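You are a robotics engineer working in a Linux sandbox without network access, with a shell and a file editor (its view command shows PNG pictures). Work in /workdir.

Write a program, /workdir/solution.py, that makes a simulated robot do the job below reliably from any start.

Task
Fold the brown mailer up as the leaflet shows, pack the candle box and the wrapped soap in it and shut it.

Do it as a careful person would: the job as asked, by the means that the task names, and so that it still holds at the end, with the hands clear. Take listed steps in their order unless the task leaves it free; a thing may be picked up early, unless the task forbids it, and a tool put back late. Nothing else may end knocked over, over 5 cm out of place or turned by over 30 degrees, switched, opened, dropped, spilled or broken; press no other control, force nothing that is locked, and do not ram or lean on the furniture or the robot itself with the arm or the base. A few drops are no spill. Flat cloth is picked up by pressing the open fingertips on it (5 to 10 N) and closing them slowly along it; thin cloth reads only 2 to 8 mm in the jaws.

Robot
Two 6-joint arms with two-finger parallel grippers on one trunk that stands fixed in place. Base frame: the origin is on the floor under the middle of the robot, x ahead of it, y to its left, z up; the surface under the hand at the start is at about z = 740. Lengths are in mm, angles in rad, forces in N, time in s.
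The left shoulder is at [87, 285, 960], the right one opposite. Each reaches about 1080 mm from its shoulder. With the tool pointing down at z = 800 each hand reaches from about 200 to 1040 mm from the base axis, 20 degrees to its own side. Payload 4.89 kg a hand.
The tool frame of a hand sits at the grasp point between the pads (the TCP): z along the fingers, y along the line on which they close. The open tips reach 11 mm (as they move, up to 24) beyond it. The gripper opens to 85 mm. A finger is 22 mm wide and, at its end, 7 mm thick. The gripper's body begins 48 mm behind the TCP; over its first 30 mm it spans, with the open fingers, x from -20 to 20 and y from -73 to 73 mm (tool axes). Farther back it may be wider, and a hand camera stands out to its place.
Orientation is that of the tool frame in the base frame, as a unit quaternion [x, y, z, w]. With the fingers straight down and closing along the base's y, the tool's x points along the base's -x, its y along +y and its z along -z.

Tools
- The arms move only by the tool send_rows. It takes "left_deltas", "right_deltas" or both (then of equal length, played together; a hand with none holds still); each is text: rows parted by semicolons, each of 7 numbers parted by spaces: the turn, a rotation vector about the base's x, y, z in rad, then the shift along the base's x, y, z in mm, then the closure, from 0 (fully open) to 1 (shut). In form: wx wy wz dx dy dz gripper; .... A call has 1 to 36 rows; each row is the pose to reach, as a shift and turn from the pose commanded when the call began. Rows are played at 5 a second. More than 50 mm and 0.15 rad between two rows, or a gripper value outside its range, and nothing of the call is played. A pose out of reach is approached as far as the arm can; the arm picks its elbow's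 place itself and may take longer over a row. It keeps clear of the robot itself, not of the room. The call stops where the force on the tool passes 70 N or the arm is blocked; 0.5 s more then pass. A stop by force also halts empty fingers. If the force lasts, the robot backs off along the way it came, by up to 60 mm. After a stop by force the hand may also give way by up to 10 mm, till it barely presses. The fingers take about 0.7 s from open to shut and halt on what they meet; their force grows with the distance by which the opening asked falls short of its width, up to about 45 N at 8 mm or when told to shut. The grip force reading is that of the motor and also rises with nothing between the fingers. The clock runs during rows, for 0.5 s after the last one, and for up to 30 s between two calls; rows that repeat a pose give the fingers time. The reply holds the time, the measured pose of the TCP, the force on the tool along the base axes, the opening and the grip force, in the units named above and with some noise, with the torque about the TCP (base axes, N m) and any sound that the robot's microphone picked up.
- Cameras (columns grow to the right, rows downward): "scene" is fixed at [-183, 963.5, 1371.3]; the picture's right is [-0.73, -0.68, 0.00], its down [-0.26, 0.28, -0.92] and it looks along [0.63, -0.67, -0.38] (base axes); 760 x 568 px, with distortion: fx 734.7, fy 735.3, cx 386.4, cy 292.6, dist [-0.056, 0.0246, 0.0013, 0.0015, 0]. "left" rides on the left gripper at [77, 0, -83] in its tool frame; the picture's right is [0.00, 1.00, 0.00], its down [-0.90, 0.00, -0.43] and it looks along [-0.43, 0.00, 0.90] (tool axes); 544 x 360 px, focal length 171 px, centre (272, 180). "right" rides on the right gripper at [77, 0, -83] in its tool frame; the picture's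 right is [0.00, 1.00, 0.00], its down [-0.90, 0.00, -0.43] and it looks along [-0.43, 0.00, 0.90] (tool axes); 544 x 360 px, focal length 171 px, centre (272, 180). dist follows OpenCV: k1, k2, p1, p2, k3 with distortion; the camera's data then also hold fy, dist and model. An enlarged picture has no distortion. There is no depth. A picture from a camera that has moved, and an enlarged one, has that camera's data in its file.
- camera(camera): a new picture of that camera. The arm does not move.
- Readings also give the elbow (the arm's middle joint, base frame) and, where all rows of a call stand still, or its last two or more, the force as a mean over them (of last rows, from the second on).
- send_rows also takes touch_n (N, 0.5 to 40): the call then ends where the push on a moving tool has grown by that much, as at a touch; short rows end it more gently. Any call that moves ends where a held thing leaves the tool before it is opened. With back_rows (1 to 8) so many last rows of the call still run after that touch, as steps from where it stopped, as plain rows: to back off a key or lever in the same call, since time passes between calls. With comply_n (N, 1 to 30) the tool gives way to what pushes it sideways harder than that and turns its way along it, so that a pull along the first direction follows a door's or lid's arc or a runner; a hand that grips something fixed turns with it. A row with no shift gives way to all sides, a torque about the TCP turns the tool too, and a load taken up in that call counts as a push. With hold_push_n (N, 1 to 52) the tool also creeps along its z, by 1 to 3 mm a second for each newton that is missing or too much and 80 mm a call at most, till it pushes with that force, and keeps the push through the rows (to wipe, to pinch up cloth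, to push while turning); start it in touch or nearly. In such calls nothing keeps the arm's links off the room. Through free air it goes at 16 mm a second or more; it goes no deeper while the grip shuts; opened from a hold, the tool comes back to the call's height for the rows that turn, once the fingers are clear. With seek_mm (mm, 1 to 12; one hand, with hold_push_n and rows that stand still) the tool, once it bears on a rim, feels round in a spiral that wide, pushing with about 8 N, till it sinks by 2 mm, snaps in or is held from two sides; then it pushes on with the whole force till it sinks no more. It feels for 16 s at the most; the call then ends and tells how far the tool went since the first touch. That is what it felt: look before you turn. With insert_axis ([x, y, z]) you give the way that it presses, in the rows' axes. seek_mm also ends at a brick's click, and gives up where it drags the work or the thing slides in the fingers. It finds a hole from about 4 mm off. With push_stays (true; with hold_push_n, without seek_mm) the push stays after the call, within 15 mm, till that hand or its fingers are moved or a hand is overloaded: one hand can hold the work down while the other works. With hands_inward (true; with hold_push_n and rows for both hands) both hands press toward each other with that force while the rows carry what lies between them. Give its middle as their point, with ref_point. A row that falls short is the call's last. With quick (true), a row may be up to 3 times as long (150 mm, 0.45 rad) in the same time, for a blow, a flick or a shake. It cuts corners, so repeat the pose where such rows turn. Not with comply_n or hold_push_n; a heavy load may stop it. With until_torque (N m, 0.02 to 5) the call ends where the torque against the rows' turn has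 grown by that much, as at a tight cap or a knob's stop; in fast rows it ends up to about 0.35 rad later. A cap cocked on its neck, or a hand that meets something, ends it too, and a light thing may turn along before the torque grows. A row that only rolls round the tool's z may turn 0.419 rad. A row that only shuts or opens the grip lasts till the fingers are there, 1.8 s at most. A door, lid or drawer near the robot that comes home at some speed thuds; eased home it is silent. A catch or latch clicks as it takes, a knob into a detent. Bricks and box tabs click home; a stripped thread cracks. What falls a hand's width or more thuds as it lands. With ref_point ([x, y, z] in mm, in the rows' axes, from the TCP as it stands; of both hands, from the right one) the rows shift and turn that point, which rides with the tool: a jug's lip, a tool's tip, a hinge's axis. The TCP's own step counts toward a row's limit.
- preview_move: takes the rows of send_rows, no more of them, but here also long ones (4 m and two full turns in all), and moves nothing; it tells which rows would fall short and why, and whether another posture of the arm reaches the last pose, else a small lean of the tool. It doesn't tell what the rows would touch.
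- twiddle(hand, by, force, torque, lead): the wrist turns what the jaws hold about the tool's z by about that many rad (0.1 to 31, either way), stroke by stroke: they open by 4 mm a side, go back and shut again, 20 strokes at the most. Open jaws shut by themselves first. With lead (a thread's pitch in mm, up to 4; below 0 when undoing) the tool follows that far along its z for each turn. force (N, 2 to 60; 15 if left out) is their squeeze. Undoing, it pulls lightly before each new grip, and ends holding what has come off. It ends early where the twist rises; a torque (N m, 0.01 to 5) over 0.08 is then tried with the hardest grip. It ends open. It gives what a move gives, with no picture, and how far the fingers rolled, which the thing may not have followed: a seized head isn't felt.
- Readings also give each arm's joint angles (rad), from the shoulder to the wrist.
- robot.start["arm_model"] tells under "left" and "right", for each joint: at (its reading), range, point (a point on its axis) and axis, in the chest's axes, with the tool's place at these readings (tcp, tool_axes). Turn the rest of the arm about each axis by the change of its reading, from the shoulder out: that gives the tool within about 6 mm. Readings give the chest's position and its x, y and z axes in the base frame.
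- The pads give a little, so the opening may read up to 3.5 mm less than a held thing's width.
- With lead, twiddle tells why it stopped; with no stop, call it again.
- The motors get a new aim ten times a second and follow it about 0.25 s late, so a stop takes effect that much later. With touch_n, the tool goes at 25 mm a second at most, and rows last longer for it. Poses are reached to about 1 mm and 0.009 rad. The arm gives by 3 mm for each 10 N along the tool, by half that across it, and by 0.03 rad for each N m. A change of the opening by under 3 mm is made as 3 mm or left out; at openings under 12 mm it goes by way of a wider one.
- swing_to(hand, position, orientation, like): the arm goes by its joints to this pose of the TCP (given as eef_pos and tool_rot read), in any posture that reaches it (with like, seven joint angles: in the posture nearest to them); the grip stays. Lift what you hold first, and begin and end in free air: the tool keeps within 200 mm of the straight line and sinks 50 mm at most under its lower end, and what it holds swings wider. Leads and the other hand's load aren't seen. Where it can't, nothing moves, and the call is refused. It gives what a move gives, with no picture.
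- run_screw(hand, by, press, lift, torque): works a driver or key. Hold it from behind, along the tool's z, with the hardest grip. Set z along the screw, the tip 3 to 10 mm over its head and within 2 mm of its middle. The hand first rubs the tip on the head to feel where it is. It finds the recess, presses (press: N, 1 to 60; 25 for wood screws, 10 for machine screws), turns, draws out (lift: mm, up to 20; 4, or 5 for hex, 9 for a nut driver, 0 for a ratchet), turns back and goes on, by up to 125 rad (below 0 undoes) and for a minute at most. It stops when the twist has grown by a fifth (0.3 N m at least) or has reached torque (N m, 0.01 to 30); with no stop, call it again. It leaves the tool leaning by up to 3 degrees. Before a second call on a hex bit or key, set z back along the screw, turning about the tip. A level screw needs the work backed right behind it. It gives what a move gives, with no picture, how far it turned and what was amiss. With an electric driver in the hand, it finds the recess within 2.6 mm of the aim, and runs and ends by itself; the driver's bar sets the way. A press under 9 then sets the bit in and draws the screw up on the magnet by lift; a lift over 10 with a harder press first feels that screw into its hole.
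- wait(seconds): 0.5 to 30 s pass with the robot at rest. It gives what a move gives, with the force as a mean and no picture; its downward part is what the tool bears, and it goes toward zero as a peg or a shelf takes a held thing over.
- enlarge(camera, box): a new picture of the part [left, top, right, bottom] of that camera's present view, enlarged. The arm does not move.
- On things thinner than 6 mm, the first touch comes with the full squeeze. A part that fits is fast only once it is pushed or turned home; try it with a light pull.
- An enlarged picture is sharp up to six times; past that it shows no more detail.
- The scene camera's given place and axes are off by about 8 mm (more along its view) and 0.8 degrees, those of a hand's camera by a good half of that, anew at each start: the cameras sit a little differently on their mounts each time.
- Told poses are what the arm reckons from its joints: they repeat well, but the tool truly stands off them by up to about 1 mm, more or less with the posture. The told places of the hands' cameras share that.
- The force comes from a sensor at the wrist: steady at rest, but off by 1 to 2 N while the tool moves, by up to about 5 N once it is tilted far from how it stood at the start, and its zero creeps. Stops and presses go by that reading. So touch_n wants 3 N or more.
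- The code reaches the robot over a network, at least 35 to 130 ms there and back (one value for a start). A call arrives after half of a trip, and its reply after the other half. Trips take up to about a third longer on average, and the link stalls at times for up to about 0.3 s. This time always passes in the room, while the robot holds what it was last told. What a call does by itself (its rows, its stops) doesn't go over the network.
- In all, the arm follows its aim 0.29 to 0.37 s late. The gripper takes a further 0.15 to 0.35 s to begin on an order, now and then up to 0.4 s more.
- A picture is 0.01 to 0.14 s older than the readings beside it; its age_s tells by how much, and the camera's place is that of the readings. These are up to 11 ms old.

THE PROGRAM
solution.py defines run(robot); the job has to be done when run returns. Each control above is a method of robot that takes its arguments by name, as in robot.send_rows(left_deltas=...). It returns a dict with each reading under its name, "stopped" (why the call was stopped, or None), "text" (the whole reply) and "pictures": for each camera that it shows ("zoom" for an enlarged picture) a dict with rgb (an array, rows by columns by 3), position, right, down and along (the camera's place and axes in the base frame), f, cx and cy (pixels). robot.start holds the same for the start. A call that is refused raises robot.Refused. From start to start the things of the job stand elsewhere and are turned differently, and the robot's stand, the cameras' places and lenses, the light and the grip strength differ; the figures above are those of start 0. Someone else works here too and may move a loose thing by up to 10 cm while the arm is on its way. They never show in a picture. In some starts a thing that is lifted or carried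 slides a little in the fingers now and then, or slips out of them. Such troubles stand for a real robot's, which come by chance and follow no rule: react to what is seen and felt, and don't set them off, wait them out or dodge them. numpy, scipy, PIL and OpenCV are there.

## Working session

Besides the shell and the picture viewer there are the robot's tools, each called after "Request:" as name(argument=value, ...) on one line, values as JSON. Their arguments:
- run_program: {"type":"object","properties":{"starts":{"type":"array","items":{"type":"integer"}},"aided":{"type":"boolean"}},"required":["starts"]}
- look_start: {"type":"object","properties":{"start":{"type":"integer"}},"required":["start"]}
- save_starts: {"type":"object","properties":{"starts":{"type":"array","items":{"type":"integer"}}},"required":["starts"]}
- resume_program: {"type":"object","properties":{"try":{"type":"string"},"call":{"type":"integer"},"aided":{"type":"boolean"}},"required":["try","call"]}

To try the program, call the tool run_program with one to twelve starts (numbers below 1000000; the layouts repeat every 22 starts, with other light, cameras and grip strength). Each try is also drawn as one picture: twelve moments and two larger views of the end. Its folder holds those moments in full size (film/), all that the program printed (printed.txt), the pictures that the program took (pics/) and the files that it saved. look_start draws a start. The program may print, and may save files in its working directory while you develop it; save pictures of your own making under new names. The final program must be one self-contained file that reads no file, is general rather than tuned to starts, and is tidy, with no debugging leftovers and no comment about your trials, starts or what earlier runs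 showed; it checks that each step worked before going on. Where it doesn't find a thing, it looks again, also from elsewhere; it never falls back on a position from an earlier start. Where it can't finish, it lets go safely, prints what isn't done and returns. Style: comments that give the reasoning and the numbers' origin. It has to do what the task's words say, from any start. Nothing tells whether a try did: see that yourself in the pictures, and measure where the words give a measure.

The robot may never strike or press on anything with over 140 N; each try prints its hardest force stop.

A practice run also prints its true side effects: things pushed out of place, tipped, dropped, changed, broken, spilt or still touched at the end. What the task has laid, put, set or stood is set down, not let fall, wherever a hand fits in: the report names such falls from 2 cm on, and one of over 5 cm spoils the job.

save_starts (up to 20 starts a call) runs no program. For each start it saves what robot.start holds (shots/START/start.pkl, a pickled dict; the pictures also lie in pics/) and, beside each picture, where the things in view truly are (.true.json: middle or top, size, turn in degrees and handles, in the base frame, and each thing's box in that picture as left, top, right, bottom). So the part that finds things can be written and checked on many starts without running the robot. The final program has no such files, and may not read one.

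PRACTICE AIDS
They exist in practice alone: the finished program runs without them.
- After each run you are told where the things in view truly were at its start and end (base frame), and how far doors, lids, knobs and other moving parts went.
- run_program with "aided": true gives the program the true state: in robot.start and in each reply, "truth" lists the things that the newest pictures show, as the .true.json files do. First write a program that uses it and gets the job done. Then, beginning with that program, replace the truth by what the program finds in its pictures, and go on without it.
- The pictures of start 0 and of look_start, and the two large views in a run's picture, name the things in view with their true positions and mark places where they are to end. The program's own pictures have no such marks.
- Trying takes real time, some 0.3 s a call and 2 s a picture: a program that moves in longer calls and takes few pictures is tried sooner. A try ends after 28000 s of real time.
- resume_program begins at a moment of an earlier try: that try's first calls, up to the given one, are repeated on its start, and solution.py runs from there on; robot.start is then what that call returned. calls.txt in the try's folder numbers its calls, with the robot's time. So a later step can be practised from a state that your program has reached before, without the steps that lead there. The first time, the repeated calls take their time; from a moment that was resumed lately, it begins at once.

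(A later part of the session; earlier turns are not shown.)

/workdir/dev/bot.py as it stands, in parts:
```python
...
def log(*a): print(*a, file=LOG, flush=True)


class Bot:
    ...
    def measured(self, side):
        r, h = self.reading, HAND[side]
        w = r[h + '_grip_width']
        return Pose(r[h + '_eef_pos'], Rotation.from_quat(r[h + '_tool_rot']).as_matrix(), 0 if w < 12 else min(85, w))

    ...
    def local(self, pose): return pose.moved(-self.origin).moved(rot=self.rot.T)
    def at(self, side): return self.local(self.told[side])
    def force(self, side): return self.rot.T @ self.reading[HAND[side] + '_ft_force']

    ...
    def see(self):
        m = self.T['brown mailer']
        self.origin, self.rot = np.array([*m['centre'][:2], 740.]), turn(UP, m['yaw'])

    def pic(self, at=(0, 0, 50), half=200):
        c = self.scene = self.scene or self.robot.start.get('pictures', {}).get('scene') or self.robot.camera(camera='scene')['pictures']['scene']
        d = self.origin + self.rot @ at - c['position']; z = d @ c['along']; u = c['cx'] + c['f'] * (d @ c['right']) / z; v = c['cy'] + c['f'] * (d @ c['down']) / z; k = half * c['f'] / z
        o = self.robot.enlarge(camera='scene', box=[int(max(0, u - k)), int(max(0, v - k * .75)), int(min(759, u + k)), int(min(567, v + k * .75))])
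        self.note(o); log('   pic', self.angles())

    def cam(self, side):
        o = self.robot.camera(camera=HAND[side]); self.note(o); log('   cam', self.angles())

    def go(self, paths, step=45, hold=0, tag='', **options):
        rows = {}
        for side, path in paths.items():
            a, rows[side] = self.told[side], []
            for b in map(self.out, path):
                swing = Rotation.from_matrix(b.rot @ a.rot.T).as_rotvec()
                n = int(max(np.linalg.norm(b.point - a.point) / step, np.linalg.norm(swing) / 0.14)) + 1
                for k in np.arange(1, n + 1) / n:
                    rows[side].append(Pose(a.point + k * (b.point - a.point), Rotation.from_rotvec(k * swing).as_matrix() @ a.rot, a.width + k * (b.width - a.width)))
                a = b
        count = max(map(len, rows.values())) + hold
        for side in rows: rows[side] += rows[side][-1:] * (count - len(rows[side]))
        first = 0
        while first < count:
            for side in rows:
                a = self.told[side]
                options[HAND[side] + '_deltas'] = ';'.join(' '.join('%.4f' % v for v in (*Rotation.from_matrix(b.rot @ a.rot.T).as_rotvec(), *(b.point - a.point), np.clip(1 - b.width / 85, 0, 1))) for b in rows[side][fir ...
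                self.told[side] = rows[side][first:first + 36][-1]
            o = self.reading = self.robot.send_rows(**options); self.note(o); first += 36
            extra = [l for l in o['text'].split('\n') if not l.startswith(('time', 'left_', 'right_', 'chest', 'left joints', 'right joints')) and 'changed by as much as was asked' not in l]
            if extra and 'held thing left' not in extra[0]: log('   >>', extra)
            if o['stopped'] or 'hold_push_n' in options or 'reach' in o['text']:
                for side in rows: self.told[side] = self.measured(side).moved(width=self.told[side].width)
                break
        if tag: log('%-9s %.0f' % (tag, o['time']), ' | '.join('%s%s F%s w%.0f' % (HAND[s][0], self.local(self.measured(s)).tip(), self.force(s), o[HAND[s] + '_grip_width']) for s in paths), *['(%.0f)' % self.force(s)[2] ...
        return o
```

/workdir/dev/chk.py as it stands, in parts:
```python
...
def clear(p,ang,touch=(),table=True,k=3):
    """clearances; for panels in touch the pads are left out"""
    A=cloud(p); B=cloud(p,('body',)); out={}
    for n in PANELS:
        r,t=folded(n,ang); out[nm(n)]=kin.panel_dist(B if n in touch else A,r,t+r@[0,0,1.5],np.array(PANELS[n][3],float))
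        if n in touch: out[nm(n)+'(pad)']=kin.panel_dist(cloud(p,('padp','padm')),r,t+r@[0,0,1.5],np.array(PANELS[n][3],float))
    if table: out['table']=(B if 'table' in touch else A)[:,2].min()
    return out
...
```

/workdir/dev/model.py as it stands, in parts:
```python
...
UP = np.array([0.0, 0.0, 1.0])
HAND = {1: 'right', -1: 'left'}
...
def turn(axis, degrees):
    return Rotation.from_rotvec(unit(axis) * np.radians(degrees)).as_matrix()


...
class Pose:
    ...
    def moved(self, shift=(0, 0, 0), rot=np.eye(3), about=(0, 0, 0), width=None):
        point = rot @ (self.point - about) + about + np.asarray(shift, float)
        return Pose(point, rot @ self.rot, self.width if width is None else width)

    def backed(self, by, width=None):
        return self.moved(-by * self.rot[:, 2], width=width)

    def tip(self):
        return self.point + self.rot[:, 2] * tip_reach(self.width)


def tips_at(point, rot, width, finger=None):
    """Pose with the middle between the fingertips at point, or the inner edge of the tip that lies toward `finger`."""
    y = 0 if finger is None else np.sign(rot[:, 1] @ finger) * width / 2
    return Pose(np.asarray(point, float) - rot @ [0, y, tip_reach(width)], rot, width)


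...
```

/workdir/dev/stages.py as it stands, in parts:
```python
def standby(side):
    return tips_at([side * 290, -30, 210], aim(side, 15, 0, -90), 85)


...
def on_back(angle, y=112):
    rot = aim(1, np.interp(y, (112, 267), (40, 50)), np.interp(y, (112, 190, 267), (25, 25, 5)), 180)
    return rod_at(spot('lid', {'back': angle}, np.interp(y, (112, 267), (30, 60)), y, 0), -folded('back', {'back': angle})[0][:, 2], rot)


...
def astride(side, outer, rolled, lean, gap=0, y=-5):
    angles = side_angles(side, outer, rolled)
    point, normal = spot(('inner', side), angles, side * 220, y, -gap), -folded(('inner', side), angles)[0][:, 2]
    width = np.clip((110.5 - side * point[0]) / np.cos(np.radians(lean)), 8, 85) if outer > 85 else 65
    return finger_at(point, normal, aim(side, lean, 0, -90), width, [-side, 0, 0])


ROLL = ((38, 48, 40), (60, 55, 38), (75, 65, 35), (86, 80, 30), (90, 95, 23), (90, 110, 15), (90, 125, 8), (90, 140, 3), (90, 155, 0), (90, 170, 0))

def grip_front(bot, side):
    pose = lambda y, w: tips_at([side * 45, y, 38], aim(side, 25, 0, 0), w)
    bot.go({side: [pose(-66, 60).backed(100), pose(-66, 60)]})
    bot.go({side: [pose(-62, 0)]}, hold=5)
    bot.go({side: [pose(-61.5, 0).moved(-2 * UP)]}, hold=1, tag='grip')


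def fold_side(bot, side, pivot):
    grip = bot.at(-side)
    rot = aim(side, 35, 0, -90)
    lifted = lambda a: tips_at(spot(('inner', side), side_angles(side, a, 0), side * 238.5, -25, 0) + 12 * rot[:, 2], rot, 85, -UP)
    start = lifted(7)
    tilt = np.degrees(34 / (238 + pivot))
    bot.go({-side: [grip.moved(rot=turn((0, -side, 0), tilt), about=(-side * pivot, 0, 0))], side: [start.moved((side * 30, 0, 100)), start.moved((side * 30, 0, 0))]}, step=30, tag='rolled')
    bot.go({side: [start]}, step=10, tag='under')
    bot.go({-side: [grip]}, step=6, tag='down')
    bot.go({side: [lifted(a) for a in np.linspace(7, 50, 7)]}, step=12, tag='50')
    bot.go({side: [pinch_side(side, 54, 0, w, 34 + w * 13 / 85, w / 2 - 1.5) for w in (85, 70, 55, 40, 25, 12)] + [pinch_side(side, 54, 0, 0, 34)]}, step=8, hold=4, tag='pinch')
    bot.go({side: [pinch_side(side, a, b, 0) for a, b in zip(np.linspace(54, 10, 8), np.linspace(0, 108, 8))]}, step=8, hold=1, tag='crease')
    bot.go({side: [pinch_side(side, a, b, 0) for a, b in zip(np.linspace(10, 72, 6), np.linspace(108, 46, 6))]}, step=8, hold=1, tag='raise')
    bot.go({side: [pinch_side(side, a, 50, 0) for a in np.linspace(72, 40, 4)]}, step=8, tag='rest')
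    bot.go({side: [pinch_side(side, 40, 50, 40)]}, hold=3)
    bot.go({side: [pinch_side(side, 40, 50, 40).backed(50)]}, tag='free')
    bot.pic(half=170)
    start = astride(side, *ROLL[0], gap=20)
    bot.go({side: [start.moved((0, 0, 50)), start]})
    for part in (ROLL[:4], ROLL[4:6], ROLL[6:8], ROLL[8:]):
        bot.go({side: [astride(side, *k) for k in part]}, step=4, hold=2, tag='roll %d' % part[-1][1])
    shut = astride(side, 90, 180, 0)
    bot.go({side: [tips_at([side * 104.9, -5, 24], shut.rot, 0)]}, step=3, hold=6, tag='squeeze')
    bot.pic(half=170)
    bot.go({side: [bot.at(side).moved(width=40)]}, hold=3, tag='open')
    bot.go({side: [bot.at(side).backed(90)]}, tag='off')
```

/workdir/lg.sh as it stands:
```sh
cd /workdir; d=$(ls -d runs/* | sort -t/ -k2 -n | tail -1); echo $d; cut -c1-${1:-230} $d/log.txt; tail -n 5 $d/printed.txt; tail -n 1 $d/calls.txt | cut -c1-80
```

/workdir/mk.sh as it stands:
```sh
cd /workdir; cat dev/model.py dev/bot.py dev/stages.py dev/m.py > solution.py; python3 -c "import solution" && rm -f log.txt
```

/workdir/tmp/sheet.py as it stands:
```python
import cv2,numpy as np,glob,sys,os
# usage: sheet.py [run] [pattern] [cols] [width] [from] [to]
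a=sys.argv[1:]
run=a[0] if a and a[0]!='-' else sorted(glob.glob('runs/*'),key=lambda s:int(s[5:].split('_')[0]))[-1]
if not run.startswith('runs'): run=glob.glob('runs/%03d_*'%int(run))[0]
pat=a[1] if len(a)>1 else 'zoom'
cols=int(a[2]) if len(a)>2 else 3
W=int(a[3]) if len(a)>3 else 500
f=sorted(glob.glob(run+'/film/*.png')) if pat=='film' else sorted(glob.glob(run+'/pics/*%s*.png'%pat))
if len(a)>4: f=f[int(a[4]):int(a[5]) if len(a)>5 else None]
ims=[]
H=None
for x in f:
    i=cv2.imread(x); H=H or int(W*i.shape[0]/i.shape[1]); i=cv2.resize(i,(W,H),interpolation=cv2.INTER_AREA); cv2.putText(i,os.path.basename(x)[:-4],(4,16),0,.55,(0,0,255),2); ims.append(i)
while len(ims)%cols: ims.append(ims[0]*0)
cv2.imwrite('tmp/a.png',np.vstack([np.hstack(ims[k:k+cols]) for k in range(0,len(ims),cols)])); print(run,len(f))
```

View /workdir/tmp/a.png

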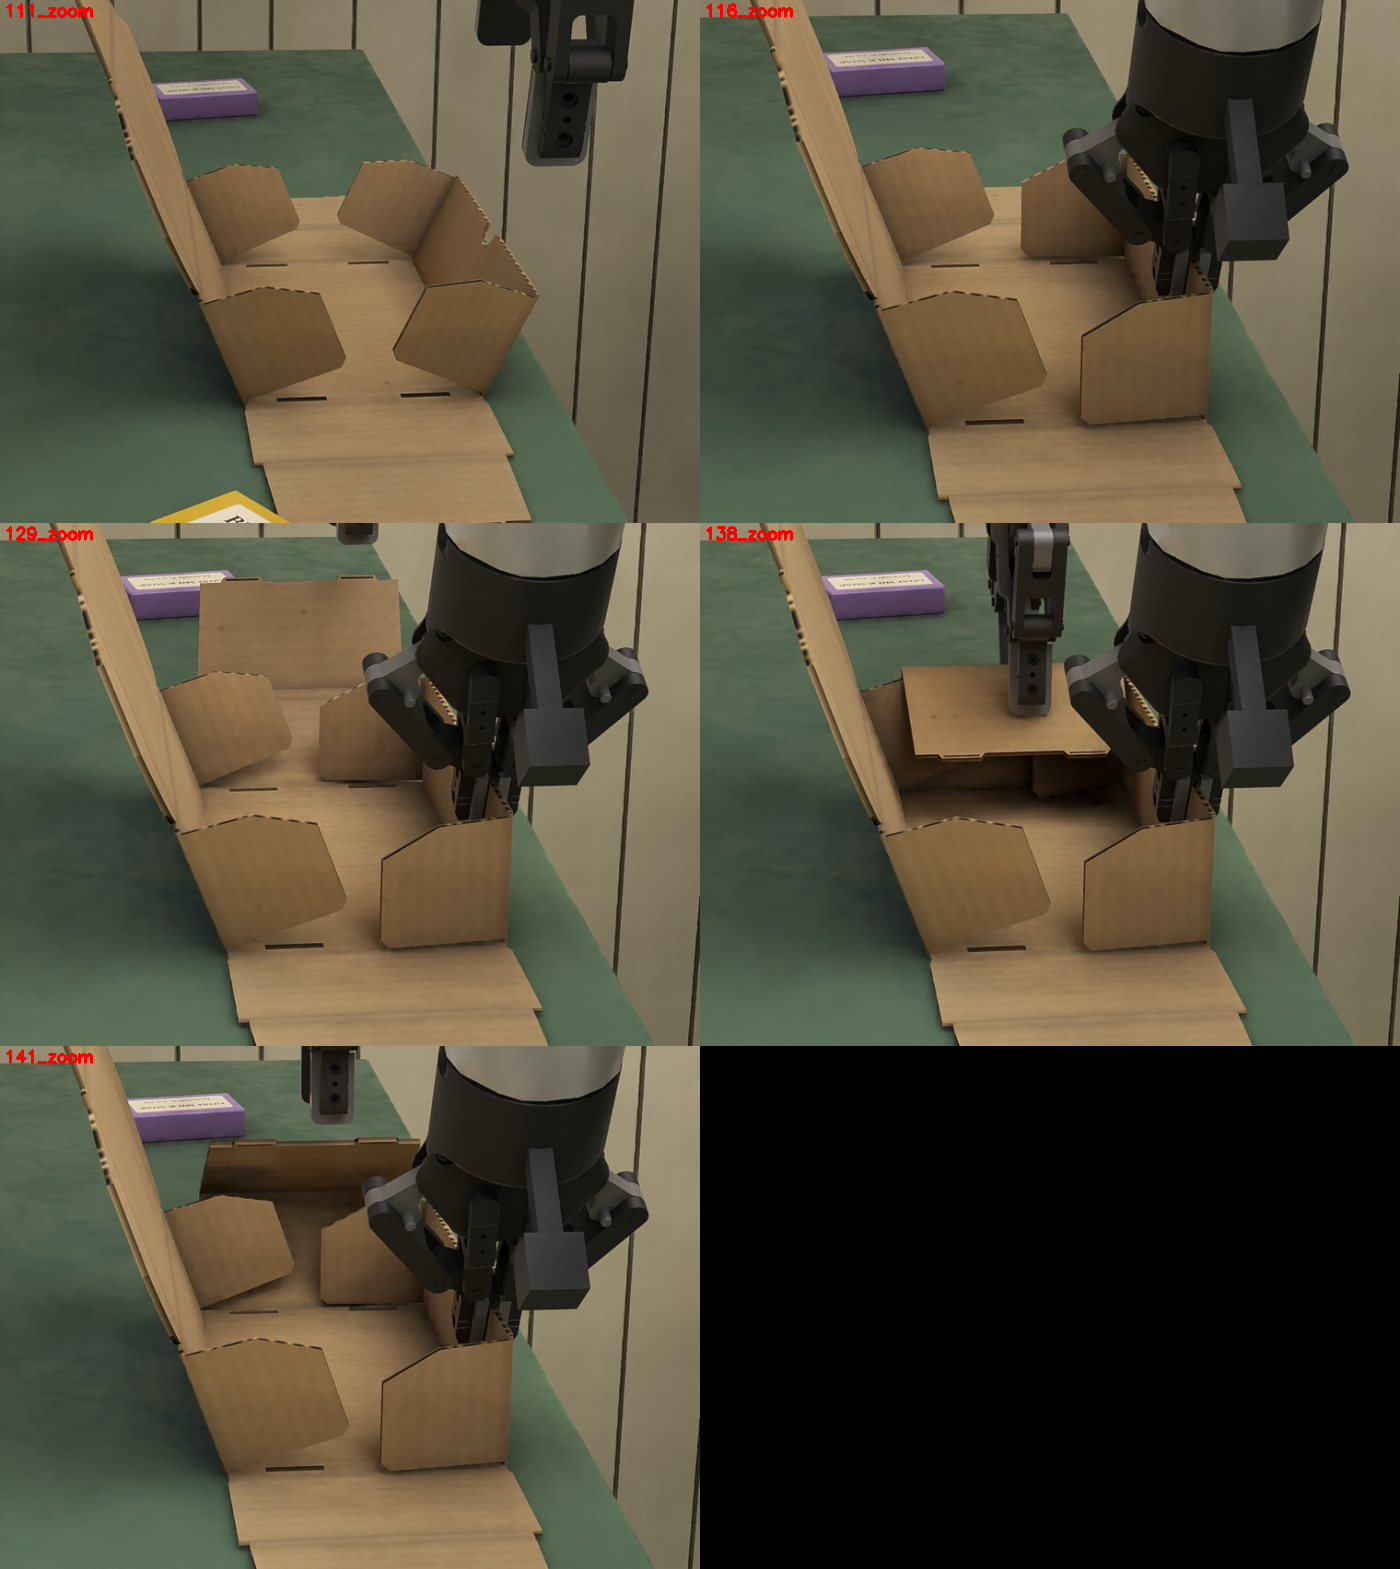

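```bash
cd /workdir; python3 - <<'E'
s=open('dev/stages.py').read()
i=s.index("    bot.pic(half=170)\n    start = astride(side, *ROLL[0], gap=20)")
s=s[:i]+"\n\ndef nudge_back(bot):\n    bot.go({1: [on_back(50, 267).moved((120, 0, 60)), on_back(50, 267)]})\n    bot.go({1: [on_back(a, 267) for a in np.linspace(50, 96, 6)]}, step=20, hold=1, tag='nudge')\n    bot.go({1: [on_back(a, 267) for a in np.linspace(96, 70, 4)] + [on_back(70, 267).moved((140, 0, 30)), standby(1)]}, step=30, tag='nudged')\n\n\ndef roll_side(bot, side):\n"+s[i+len("    bot.pic(half=170)\n"):]
open('dev/stages.py','w').write(s)
E
cat > dev/m.py <<'E'


def run(robot):
    bot = Bot(robot); bot.see()
    grip_front(bot, -1)
    fold_side(bot, 1, 241)
    bot.go({1: [standby(1)]})
    nudge_back(bot); bot.pic(half=170)
    roll_side(bot, 1); bot.pic(half=170)
E
sh mk.sh
```

```text
(no output)
```

Request:
resume_program(try="021_start2", call=80, aided=true)

```text
start 2: the program ran to its end; ended at 280 s after 30 calls; force stops 0; side effects: farm mailer front is still touched; picture: runs/023_start2/film.png
truly, at the start (base frame, mm): brown mailer middle [634.0, -88.0, 741.0], turned -100.0 degrees; candle box middle [610.0, 306.0, 749.0], turned 125.0 degrees; brown mailer inside top [638.0, -89.0, 743.0], turned -100.0 degrees; wrapped soap middle [623.0, -494.0, 750.0], turned 11.0 degrees; brown mailer left front ear middle [567.0, 59.0, 741.0], turned to -0.0 degrees (shut 90.0, open 0.0); brown mailer right inner wall middle [597.0, -294.0, 741.0], turned to 0.0 degrees (shut 90.0, open 0.0); brown mailer right wall top middle [603.0, -260.0, 741.0], turned to 0.0 degrees (shut 90.0, open 0.0); brown mailer right front ear middle [520.0, -202.0, 741.0], turned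 to -0.0 degrees (shut 90.0, open 0.0); brown mailer right outer wall middle [609.0, -226.0, 741.0], turned to 0.0 degrees (shut 90.0, open 0.0); brown mailer left wall top middle [665.0, 84.0, 741.0], turned to 0.0 degrees (shut 90.0, open 0.0); brown mailer left outer wall middle [658.0, 50.0, 741.0], turned to 0.0 degrees (shut 90.0, open 0.0); brown mailer left inner wall middle [671.0, 118.0, 741.0], turned to 0.0 degrees (shut 90.0, open 0.0); brown mailer front wall middle [542.0, -72.0, 741.0], turned to 0.0 degrees (shut 90.0, open 0.0); brown mailer right back ear middle [701.0, -234.0, 741.0], turned to 0.0 degrees (shut 90.0, open 0.0); brown mailer left back ear middle [747.0, 26.0, 741.0], turned to 0.0 degrees (shut 90.0, open 0.0); brown mailer back wall middle [726.0, -104.0, 741.0], turned to -0.0 degrees (shut 90.0, open 0.0)
truly, at the end (base frame, mm): brown mailer middle [563.0, 3.0, 742.0], turned -89.0 degrees; candle box middle [611.0, 306.0, 749.0], turned 126.0 degrees; brown mailer inside top [567.0, 3.0, 743.0], turned -89.0 degrees; wrapped soap middle [623.0, -494.0, 750.0], turned 11.0 degrees; brown mailer front wall middle [501.0, 1.0, 773.0], turned to 89.8 degrees (shut 90.0, open 0.0); brown mailer right inner wall middle [565.0, -120.0, 815.0], turned to 63.5 degrees (shut 90.0, open 0.0); brown mailer left front ear middle [526.0, 110.0, 772.0], turned to 83.6 degrees (shut 90.0, open 0.0); brown mailer right lid wing middle [649.0, -116.0, 863.0], turned to 0.4 degrees (shut 90.0, open 0.0); brown mailer right wall top middle [566.0, -145.0, 794.0], turned to 31.2 degrees (shut 90.0, open 0.0); brown mailer right front ear middle [531.0, -104.0, 772.0], turned to 86.8 degrees (shut 90.0, open 0.0); brown mailer right back ear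 middle [605.0, -104.0, 776.0], turned to 84.4 degrees (shut 90.0, open 0.0); brown mailer right outer wall middle [565.0, -125.0, 766.0], turned to 51.3 degrees (shut 90.0, open 0.0); brown mailer left back ear middle [601.0, 111.0, 776.0], turned to 84.4 degrees (shut 90.0, open 0.0); brown mailer left outer wall middle [560.0, 143.0, 742.0], turned to 0.4 degrees (shut 90.0, open 0.0); brown mailer lid middle [647.0, 4.0, 862.0], turned to 0.8 degrees (shut 90.0, open 0.0); brown mailer back wall middle [630.0, 4.0, 773.0], turned to 79.0 degrees (shut 90.0, open 0.0)
truly, parts that move: brown mailer left front ear turns from 90 (shut) to 0 (open) degrees: -0 at the start, -0 to 83.7 on the way, 83.6 at the end; brown mailer right inner wall turns from 90 (shut) to 0 (open) degrees: 0 at the start, 0 to 109 on the way, 63.5 at the end; brown mailer right wall top turns from 90 (shut) to 0 (open) degrees: 0 at the start, 0 to 62.1 on the way, 31.2 at the end; brown mailer right front ear turns from 90 (shut) to 0 (open) degrees: -0 at the start, -0 to 115.7 on the way, 86.8 at the end; brown mailer right outer wall turns from 90 (shut) to 0 (open) degrees: 0 at the start, 0 to 91.1 on the way, 51.3 at the end; brown mailer left wall top turns from 90 (shut) to 0 (open) degrees: 0 at the start, -0.3 to 0 on the way, -0.3 at the end; brown mailer left outer wall turns from 90 (shut) to 0 (open) degrees: 0 at the start, 0 to 3.8 on the way, 0.4 at the end; brown mailer left inner wall turns from 90 (shut) to 0 (open) degrees: 0 at the start, 0 to 0.3 on the way, 0.3 at the end
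```

```bash
cd /workdir; sh lg.sh | tail -n 18; python3 tmp/sheet.py - zoom 2 600 1
```

```text
pinch     224 r[172. -24.  88.] F[ 6. -1.  7.] w3 (6)  M[563   3 741] -89 t0 BW=69 FW=90 LBE=84 LFE=84 RBE=84 RFE=87 ROW=53
crease    228 r[158. -25.  48.] F[-3. -1.  2.] w3 (5)  M[563   1 742] -89 t0 BW=69 FW=90 LBE=84 LFE=84 RBE=84 RFE=84 RIW=50 ROW=6 RWT=62
raise     231 r[113. -25.  99.] F[4. 0. 6.] w3 (5)  M[563   2 742] -89 t0 BW=69 FW=90 LBE=84 LFE=84 RBE=84 RFE=88 RIW=16 ROW=66 RWT=36
rest      233 r[161. -24.  82.] F[3. 1. 3.] w3 (5)  M[563   3 742] -89 t0 BW=69 FW=90 LBE=84 LFE=84 RBE=84 RFE=85 RIW=18 ROW=35 RWT=38
free      236 r[159. -25. 131.] F[-0. -0. -1.] w40 (5)  M[563   3 741] -89 t0 BW=69 FW=90 LBE=84 LFE=84 RBE=84 RFE=84 RIW=19 ROW=31 RWT=31
nudge     244 r[ 60.  55. 207.] F[0. 1. 1.] w0 (6)  M[562   2 742] -89 t1 BW=90 FW=90 LBE=84 LFE=84 L=7 RFE=84
nudged    250 r[290. -30. 210.] F[-0.  1.  0.] w85 (6)  M[563   2 742] -89 t0 BW=78 FW=90 LBE=84 LFE=84 RBE=84 RFE=84 RIW=19
   pic M[563   2 742] -89 t0 BW=78 FW=90 LBE=84 LFE=84 RBE=84 RFE=84 RIW=19
roll 80   261 r[91. -5. 71.] F[4. 0. 4.] w49 (4)  M[563   3 741] -89 t0 BW=76 FW=90 LBE=84 LFE=84 RBE=94 RFE=90 RIW=30 ROW=90 RWT=41
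roll 110  264 r[92. -3. 54.] F[14.  1. 12.] w54 (3)  M[563   6 741] -88 t0 BW=76 FW=90 LBE=84 LFE=84 RBE=97 RFE=116 RIW=56 ROW=91 RWT=53
roll 140  266 r[100.  -3.  50.] F[27. -5. 35.] w47 (2)  M[563   7 741] -88 t0 BW=77 FW=90 LBE=84 LFE=84 RBE=93 RFE=102 RIW=101 ROW=91 RWT=36
roll 170  269 r[102.  -3.  48.] F[11. -8. 52.] w46 (2)  M[563   7 741] -88 t0 BW=78 FW=90 LBE=84 LFE=84 RBE=92 RFE=98 RIW=107 ROW=91 RWT=38
squeeze   271 r[103.  -2.  47.] F[ 6. -6. 47.] w46 (2)  M[563   7 741] -88 t0 BW=79 FW=90 LBE=84 LFE=84 RBE=92 RFE=96 RIW=109 ROW=91 RWT=42
   pic M[563   7 741] -88 t0 BW=79 FW=90 LBE=84 LFE=84 RBE=92 RFE=96 RIW=109 ROW=91 RWT=43
open      279 r[104.  -2.  52.] F[ 1. -1.  6.] w42 (3)  M[564   5 741] -88 t0 BW=79 FW=90 LBE=84 LFE=84 RBE=91 RFE=90 RIW=98 ROW=90 RWT=43
off       280 r[105.  -5. 115.] F[ 1. -0. -0.] w40 (0) STOP M[563   3 742] -89 t0 BW=79 FW=90 LBE=84 LFE=84 RBE=84 RFE=87 RIW=64 ROW=51 RWT=31
   pic M[563   3 742] -89 t0 BW=79 FW=90 LBE=84 LFE=84 RBE=84 RFE=87 RIW=64 ROW=51 RWT=31
110 279.8 s enlarge
runs/023_start2 3
```

View /workdir/tmp/a.png

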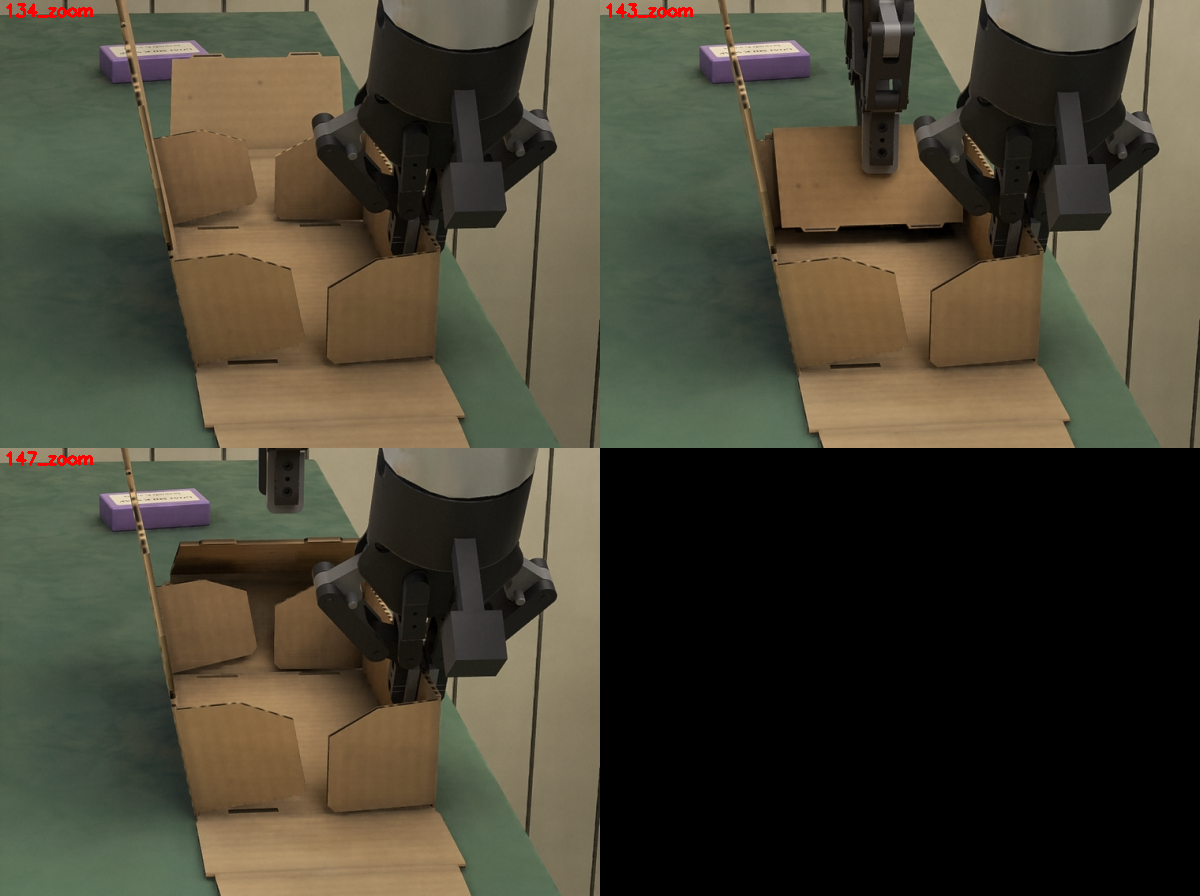

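```bash
cd /workdir; tail -n 16 runs/023_start2/calls.txt | cut -c1-70
python3 - <<'E'
s=open('dev/bot.py').read()
s=s.replace("'%s%s F%s w%.0f' % (HAND[s][0], self.local(self.measured(s)).tip(), self.force(s), o[HAND[s] + '_grip_width'])","'%s%s F%s T%s w%.0f g%.0f' % (HAND[s][0], self.local(self.measured(s)).tip(), self.force(s), 100 * self.rot.T @ o[HAND[s] + '_torque'], o[HAND[s] + '_grip_width'], o[HAND[s] + '_gripper_force'])")
open('dev/bot.py','w').write(s)
E
cat > dev/m.py <<'E'


def run(robot):
    bot = Bot(robot); bot.origin, bot.rot = np.array([563., 2, 740]), turn(UP, -89)
    side = 1
    start = astride(side, *ROLL[0], gap=20)
    bot.go({side: [start.moved((0, 0, 50)), start]})
    for part in (ROLL[:3], ROLL[3:4], ROLL[4:5], ROLL[5:6], ROLL[6:7], ROLL[7:8]):
        bot.go({side: [astride(side, *k) for k in part]}, step=4, hold=3, tag='roll %d' % part[-1][1])
        log('   told', bot.at(1).tip(), bot.at(1).width)
        bot.cam(1)
E
sh mk.sh
```

```text
95 241.0 s send_rows
96 244.1 s send_rows
97 249.6 s send_rows
98 249.7 s camera
99 249.7 s enlarge
100 251.6 s send_rows
101 259.5 s send_rows
102 260.6 s send_rows
103 263.5 s send_rows
104 266.1 s send_rows
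105 268.6 s send_rows
106 270.9 s send_rows
107 270.9 s enlarge
108 278.6 s send_rows
109 279.8 s send_rows
110 279.8 s enlarge
```

Request:
resume_program(try="023_start2", call=97, aided=true)

```text
start 2: the program ran to its end; ended at 270 s after 13 calls; force stops 0; side effects: farm mailer front is still touched; farm mailer right roll is still touched; farm mailer right inner is still touched; picture: runs/024_start2/film.png
truly, at the start (base frame, mm): brown mailer middle [634.0, -88.0, 741.0], turned -100.0 degrees; candle box middle [610.0, 306.0, 749.0], turned 125.0 degrees; brown mailer inside top [638.0, -89.0, 743.0], turned -100.0 degrees; wrapped soap middle [623.0, -494.0, 750.0], turned 11.0 degrees; brown mailer left front ear middle [567.0, 59.0, 741.0], turned to -0.0 degrees (shut 90.0, open 0.0); brown mailer right inner wall middle [597.0, -294.0, 741.0], turned to 0.0 degrees (shut 90.0, open 0.0); brown mailer right wall top middle [603.0, -260.0, 741.0], turned to 0.0 degrees (shut 90.0, open 0.0); brown mailer right front ear middle [520.0, -202.0, 741.0], turned to -0.0 degrees (shut 90.0, open 0.0); brown mailer right outer wall middle [609.0, -226.0, 741.0], turned to 0.0 degrees (shut 90.0, open 0.0); brown mailer left wall top middle [665.0, 84.0, 741.0], turned to 0.0 degrees (shut 90.0, open 0.0); brown mailer left outer wall middle [658.0, 50.0, 741.0], turned to 0.0 degrees (shut 90.0, open 0.0); brown mailer left inner wall middle [671.0, 118.0, 741.0], turned to 0.0 degrees (shut 90.0, open 0.0); brown mailer front wall middle [542.0, -72.0, 741.0], turned to 0.0 degrees (shut 90.0, open 0.0); brown mailer right back ear middle [701.0, -234.0, 741.0], turned to 0.0 degrees (shut 90.0, open 0.0); brown mailer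 left back ear middle [747.0, 26.0, 741.0], turned to 0.0 degrees (shut 90.0, open 0.0); brown mailer back wall middle [726.0, -104.0, 741.0], turned to -0.0 degrees (shut 90.0, open 0.0)
truly, at the end (base frame, mm): brown mailer middle [563.0, 6.0, 741.0], turned -88.0 degrees; candle box middle [611.0, 306.0, 749.0], turned 126.0 degrees; brown mailer inside top [567.0, 6.0, 743.0], turned -88.0 degrees; wrapped soap middle [623.0, -494.0, 750.0], turned 11.0 degrees; brown mailer right wall top middle [566.0, -98.0, 807.0], turned to 45.1 degrees (shut 90.0, open 0.0); brown mailer right inner wall middle [565.0, -70.0, 791.0], turned to 78.8 degrees (shut 90.0, open 0.0); brown mailer right outer wall middle [566.0, -101.0, 773.0], turned to 91.2 degrees (shut 90.0, open 0.0); brown mailer right front ear middle [530.0, -89.0, 772.0], turned to 111.6 degrees (shut 90.0, open 0.0); brown mailer right back ear middle [608.0, -94.0, 777.0], turned to 95.7 degrees (shut 90.0, open 0.0); brown mailer front wall middle [502.0, 5.0, 773.0], turned to 90.1 degrees (shut 90.0, open 0.0); brown mailer left front ear middle [526.0, 113.0, 772.0], turned to 83.6 degrees (shut 90.0, open 0.0); brown mailer right lid wing middle [656.0, -111.0, 862.0], turned to 0.4 degrees (shut 90.0, open 0.0); brown mailer left back ear middle [602.0, 115.0, 777.0], turned to 84.4 degrees (shut 90.0, open 0.0); brown mailer left outer wall middle [559.0, 146.0, 742.0], turned to 0.4 degrees (shut 90.0, open 0.0); brown mailer back wall middle [632.0, 8.0, 772.0], turned to 76.4 degrees (shut 90.0, open 0.0); brown mailer lid middle [652.0, 9.0, 861.0], turned to 0.8 degrees (shut 90.0, open 0.0)
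truly, parts that move: brown mailer left front ear turns from 90 (shut) to 0 (open) degrees: -0 at the start, -0 to 83.7 on the way, 83.6 at the end; brown mailer right inner wall turns from 90 (shut) to 0 (open) degrees: 0 at the start, 0 to 78.8 on the way, 78.8 at the end; brown mailer right wall top turns from 90 (shut) to 0 (open) degrees: 0 at the start, 0 to 62.1 on the way, 45.1 at the end; brown mailer right front ear turns from 90 (shut) to 0 (open) degrees: -0 at the start, -0 to 117 on the way, 111.6 at the end; brown mailer right outer wall turns from 90 (shut) to 0 (open) degrees: 0 at the start, 0 to 91.2 on the way, 91.2 at the end; brown mailer left wall top turns from 90 (shut) to 0 (open) degrees: 0 at the start, -0.3 to 0 on the way, -0.3 at the end; brown mailer left outer wall turns from 90 (shut) to 0 (open) degrees: 0 at the start, 0 to 3.8 on the way, 0.4 at the end; brown mailer left inner wall turns from 90 (shut) to 0 (open) degrees: 0 at the start, 0 to 0.3 on the way, 0.3 at the end
```

```bash
cd /workdir; sh lg.sh | grep -v cam; ls runs/024*/pics | tail -n 14 | tr '\n' ' '; python3 - <<'E'
import cv2,glob,numpy as np
fs=sorted(glob.glob('runs/024*/pics/*right.png'))[-6:]
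ims=[cv2.resize(cv2.imread(f)[60:360,122:422],None,fx=1.6,fy=1.6,interpolation=cv2.INTER_CUBIC) for f in fs]
cv2.imwrite('tmp/a.png',np.vstack([np.hstack(ims[:3]),np.hstack(ims[3:])]))
E
```

```text
runs/024_start2
roll 65   258 r[118.  -5.  79.] F[1. 0. 1.] T[ 2.  8. -2.] w66 g0 (7)  M[563   3 741] -89 t0 BW=76 FW=90 LBE=84 LFE=84 RBE=84 RFE=88 RIW=35 ROW=60 RWT=49
   told [118.  -5.  79.] 65.0
roll 80   261 r[91. -5. 70.] F[ 6. -1.  5.] T[-4. -7.  7.] w49 g2 (3)  M[563   3 741] -89 t0 BW=76 FW=90 LBE=84 LFE=84 RBE=94 RFE=90 RIW=30 ROW=90 RWT=42
   told [89. -5. 69.] 48.68253402320287
roll 95   264 r[90. -4. 59.] F[12.  1.  7.] T[ -6. -16.   8.] w56 g6 (3)  M[563   5 741] -89 t0 BW=76 FW=90 LBE=84 LFE=84 RBE=98 RFE=112 RIW=38 ROW=91 RWT=54
   told [86. -5. 57.] 53.38042615704728
roll 110  266 r[91. -3. 54.] F[17.  1. 12.] T[-4. -6. 11.] w53 g10 (4)  M[563   6 741] -88 t0 BW=76 FW=90 LBE=84 LFE=84 RBE=97 RFE=117 RIW=57 ROW=91 RWT=53
   told [87. -5. 49.] 49.36872219630767
roll 125  268 r[94. -3. 53.] F[18. -2. 24.] T[-8. 26. 15.] w52 g31 (3)  M[563   6 741] -88 t0 BW=76 FW=90 LBE=84 LFE=84 RBE=96 RFE=116 RIW=71 ROW=91 RWT=48
   told [89. -5. 42.] 43.84572560116697
roll 140  270 r[95. -3. 53.] F[18. -5. 37.] T[-17.  46.   3.] w52 g28 (3)  M[563   6 741] -88 t0 BW=76 FW=90 LBE=84 LFE=84 RBE=96 RFE=112 RIW=78 ROW=91 RWT=45
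   told [92. -5. 35.] 36.6984114661768
137_right.json 137_right.png 139_right.json 139_right.png 141_right.json 141_right.png 143_right.json 143_right.png 145_right.json 145_right.png 147_right.json 147_right.png 
```

View /workdir/tmp/a.png

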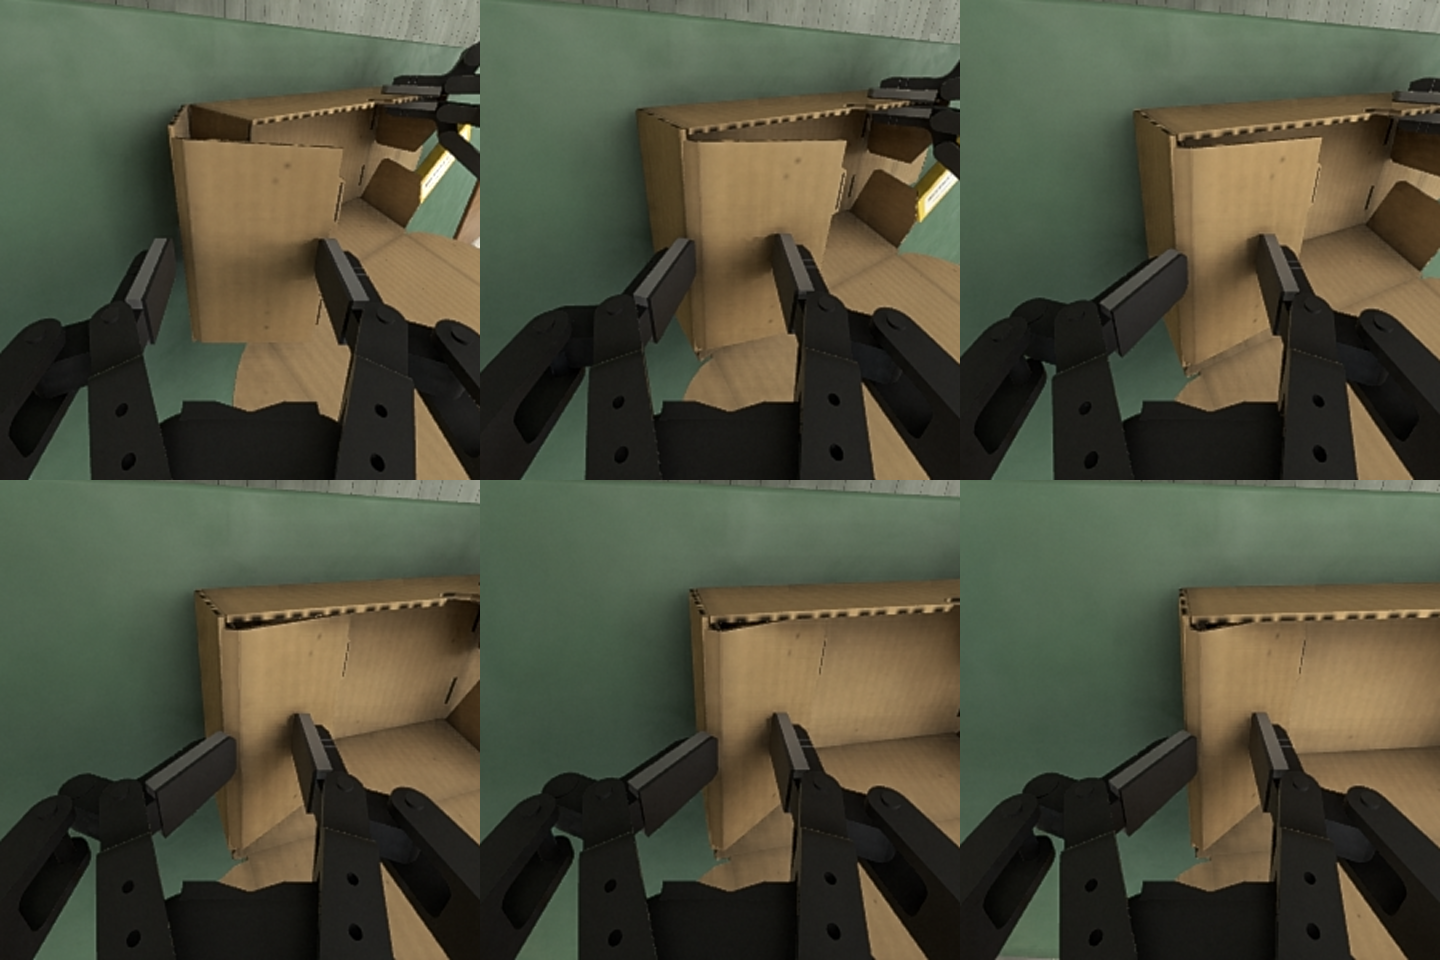

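```bash
cd /workdir; python3 - <<'E'
s=open('dev/stages.py').read()
s=s.replace("width = np.clip((110.5 - side * point[0]) / np.cos(np.radians(lean)), 8, 85) if outer > 85 else 65","width = np.clip((116 - side * point[0]) / np.cos(np.radians(lean)), 8, 85) if outer > 80 else 65")
s=s.replace("(86, 80, 30), (90, 95, 23), (90, 110, 15), (90, 125, 8), (90, 140, 3), (90, 155, 0), (90, 170, 0))","(85, 82, 30), (86, 98, 20), (87, 114, 10), (88, 130, 3), (89, 145, 0))")
open('dev/stages.py','w').write(s)
E
cat > dev/m.py <<'E'


def run(robot):
    bot = Bot(robot); bot.origin, bot.rot = np.array([563., 2, 740]), turn(UP, -89)
    side = 1
    start = astride(side, *ROLL[0], gap=20)
    bot.go({side: [start.moved((0, 0, 50)), start]})
    for part in (ROLL[:4], ROLL[4:6], ROLL[6:]):
        bot.go({side: [astride(side, *k) for k in part]}, step=4, hold=3, tag='roll %d' % part[-1][1])
        log('   told', bot.at(1).tip(), bot.at(1).width)
        bot.cam(1)
    rot = bot.at(1).rot
    for w in (25, 0):
        bot.go({side: [tips_at([side * 104.9, -5, 30], rot, w)]}, step=2, hold=6, tag='squeeze'); bot.cam(1)
    bot.go({side: [bot.at(side).moved(width=40)]}, hold=3, tag='open'); bot.cam(1)
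    bot.go({side: [bot.at(side).backed(90)]}, tag='off'); bot.pic(half=170)
E
sh mk.sh
cat > tmp/hand.py <<'E'
import cv2,glob,numpy as np,sys
d=sorted(glob.glob('runs/*'))[-1]
cam=sys.argv[1]; n=int(sys.argv[2]); k=float(sys.argv[3]) if len(sys.argv)>3 else 1.3
fs=sorted(glob.glob(d+'/pics/*%s.png'%cam))[-n:]
ims=[cv2.resize(cv2.imread(f)[40:340,122:422],None,fx=k,fy=k,interpolation=cv2.INTER_CUBIC) for f in fs]
while len(ims)%3: ims.append(ims[0]*0)
cv2.imwrite('tmp/a.png',np.vstack([np.hstack(ims[i:i+3]) for i in range(0,len(ims),3)]))
E
```

```text
(no output)
```

Request:
resume_program(try="023_start2", call=97, aided=true)

```text
start 2: the program ran to its end; ended at 276 s after 17 calls; force stops 0; side effects: farm mailer front is still touched; picture: runs/025_start2/film.png
truly, at the start (base frame, mm): brown mailer middle [634.0, -88.0, 741.0], turned -100.0 degrees; candle box middle [610.0, 306.0, 749.0], turned 125.0 degrees; brown mailer inside top [638.0, -89.0, 743.0], turned -100.0 degrees; wrapped soap middle [623.0, -494.0, 750.0], turned 11.0 degrees; brown mailer left front ear middle [567.0, 59.0, 741.0], turned to -0.0 degrees (shut 90.0, open 0.0); brown mailer right inner wall middle [597.0, -294.0, 741.0], turned to 0.0 degrees (shut 90.0, open 0.0); brown mailer right wall top middle [603.0, -260.0, 741.0], turned to 0.0 degrees (shut 90.0, open 0.0); brown mailer right front ear middle [520.0, -202.0, 741.0], turned to -0.0 degrees (shut 90.0, open 0.0); brown mailer right outer wall middle [609.0, -226.0, 741.0], turned to 0.0 degrees (shut 90.0, open 0.0); brown mailer left wall top middle [665.0, 84.0, 741.0], turned to 0.0 degrees (shut 90.0, open 0.0); brown mailer left outer wall middle [658.0, 50.0, 741.0],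 turned to 0.0 degrees (shut 90.0, open 0.0); brown mailer left inner wall middle [671.0, 118.0, 741.0], turned to 0.0 degrees (shut 90.0, open 0.0); brown mailer front wall middle [542.0, -72.0, 741.0], turned to 0.0 degrees (shut 90.0, open 0.0); brown mailer right back ear middle [701.0, -234.0, 741.0], turned to 0.0 degrees (shut 90.0, open 0.0); brown mailer left back ear middle [747.0, 26.0, 741.0], turned to 0.0 degrees (shut 90.0, open 0.0); brown mailer back wall middle [726.0, -104.0, 741.0], turned to -0.0 degrees (shut 90.0, open 0.0)
truly, at the end (base frame, mm): brown mailer middle [563.0, 2.0, 742.0], turned -89.0 degrees; candle box middle [611.0, 306.0, 749.0], turned 126.0 degrees; brown mailer inside top [567.0, 2.0, 743.0], turned -89.0 degrees; wrapped soap middle [623.0, -494.0, 750.0], turned 11.0 degrees; brown mailer front wall middle [501.0, 1.0, 773.0], turned to 89.9 degrees (shut 90.0, open 0.0); brown mailer left front ear middle [526.0, 110.0, 772.0], turned to 83.6 degrees (shut 90.0, open 0.0); brown mailer right inner wall middle [565.0, -120.0, 812.0], turned to 68.6 degrees (shut 90.0, open 0.0); brown mailer right lid wing middle [647.0, -116.0, 864.0], turned to 0.4 degrees (shut 90.0, open 0.0); brown mailer right wall top middle [565.0, -146.0, 794.0], turned to 31.3 degrees (shut 90.0, open 0.0); brown mailer right front ear middle [531.0, -105.0, 772.0], turned to 86.8 degrees (shut 90.0, open 0.0); brown mailer right back ear middle [605.0, -104.0, 776.0], turned to 84.4 degrees (shut 90.0, open 0.0); brown mailer left back ear middle [600.0, 111.0, 776.0], turned to 84.4 degrees (shut 90.0, open 0.0); brown mailer right outer wall middle [565.0, -126.0, 766.0], turned to 50.8 degrees (shut 90.0, open 0.0); brown mailer left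 outer wall middle [560.0, 142.0, 742.0], turned to 0.4 degrees (shut 90.0, open 0.0); brown mailer lid middle [645.0, 4.0, 863.0], turned to 0.6 degrees (shut 90.0, open 0.0); brown mailer back wall middle [630.0, 4.0, 773.0], turned to 80.0 degrees (shut 90.0, open 0.0)
truly, parts that move: brown mailer left front ear turns from 90 (shut) to 0 (open) degrees: -0 at the start, -0 to 83.6 on the way, 83.6 at the end; brown mailer right inner wall turns from 90 (shut) to 0 (open) degrees: 0 at the start, 0 to 118 on the way, 68.6 at the end; brown mailer right wall top turns from 90 (shut) to 0 (open) degrees: 0 at the start, 0 to 49.3 on the way, 31.3 at the end; brown mailer right front ear turns from 90 (shut) to 0 (open) degrees: -0 at the start, -0 to 89.6 on the way, 86.8 at the end; brown mailer right outer wall turns from 90 (shut) to 0 (open) degrees: 0 at the start, 0 to 89.8 on the way, 50.8 at the end; brown mailer left wall top turns from 90 (shut) to 0 (open) degrees: 0 at the start, -0.3 to 0 on the way, -0.3 at the end; brown mailer left outer wall turns from 90 (shut) to 0 (open) degrees: 0 at the start, 0 to 0.5 on the way, 0.4 at the end; brown mailer left inner wall turns from 90 (shut) to 0 (open) degrees: 0 at the start, 0 to 0.3 on the way, 0.3 at the end
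```

```bash
cd /workdir; sh lg.sh | grep -v cam; python3 tmp/hand.py right 6
```

```text
runs/025_start2
roll 82   260 r[93. -5. 67.] F[ 0. -0.  2.] T[4. 2. 0.] w54 g0 (4)  M[563   3 742] -89 t0 BW=76 FW=90 LBE=84 LFE=84 RBE=87 RFE=89 RIW=34 ROW=82 RWT=49
   told [93. -5. 67.] 53.990628518075965
roll 114  263 r[91. -5. 52.] F[-0. -0.  3.] T[-2. 13.  3.] w51 g1 (3)  M[563   3 741] -89 t0 BW=76 FW=90 LBE=84 LFE=84 RBE=90 RFE=89 RIW=64 ROW=86 RWT=48
   told [91. -5. 50.] 50.34465804505744
roll 145  265 r[96. -5. 36.] F[-2.  0.  7.] T[-2. 17.  4.] w40 g2 (3)  M[563   2 741] -89 t0 BW=77 FW=90 LBE=84 LFE=84 RBE=89 RFE=90 RIW=101 ROW=89 RWT=39
   told [97. -5. 34.] 38.856450125370884
squeeze   268 r[100.  -5.  33.] F[-14.  -2.   6.] T[-2. 20. -6.] w28 g17 (2)  M[563  -2 741] -90 t0 BW=78 FW=90 LBE=84 LFE=84 RBE=89 RFE=90 RIW=111 ROW=89 RWT=38
squeeze   271 r[105.  -5.  32.] F[-2. -2.  8.] T[ 0.  1. -5.] w16 g42 (4)  M[563  -1 742] -89 t0 BW=80 FW=90 LBE=84 LFE=84 RBE=90 RFE=90 RIW=118 ROW=90 RWT=49
open      274 r[104.  -5.  34.] F[-1.  0.  0.] T[1. 7. 0.] w40 g0 (4)  M[562   2 742] -89 t0 BW=81 FW=90 LBE=84 LFE=84 RBE=89 RFE=90 RIW=106 ROW=89 RWT=44
off       275 r[105.  -5. 121.] F[ 0. -0. -0.] T[-2.  8.  2.] w40 g0 (0)  M[563   2 742] -89 t0 BW=80 FW=90 LBE=84 LFE=84 RBE=84 RFE=87 RIW=69 ROW=51 RWT=31
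   pic M[563   2 742] -89 t0 BW=80 FW=90 LBE=84 LFE=84 RBE=84 RFE=87 RIW=69 ROW=51 RWT=31
114 275.5 s enlarge
```

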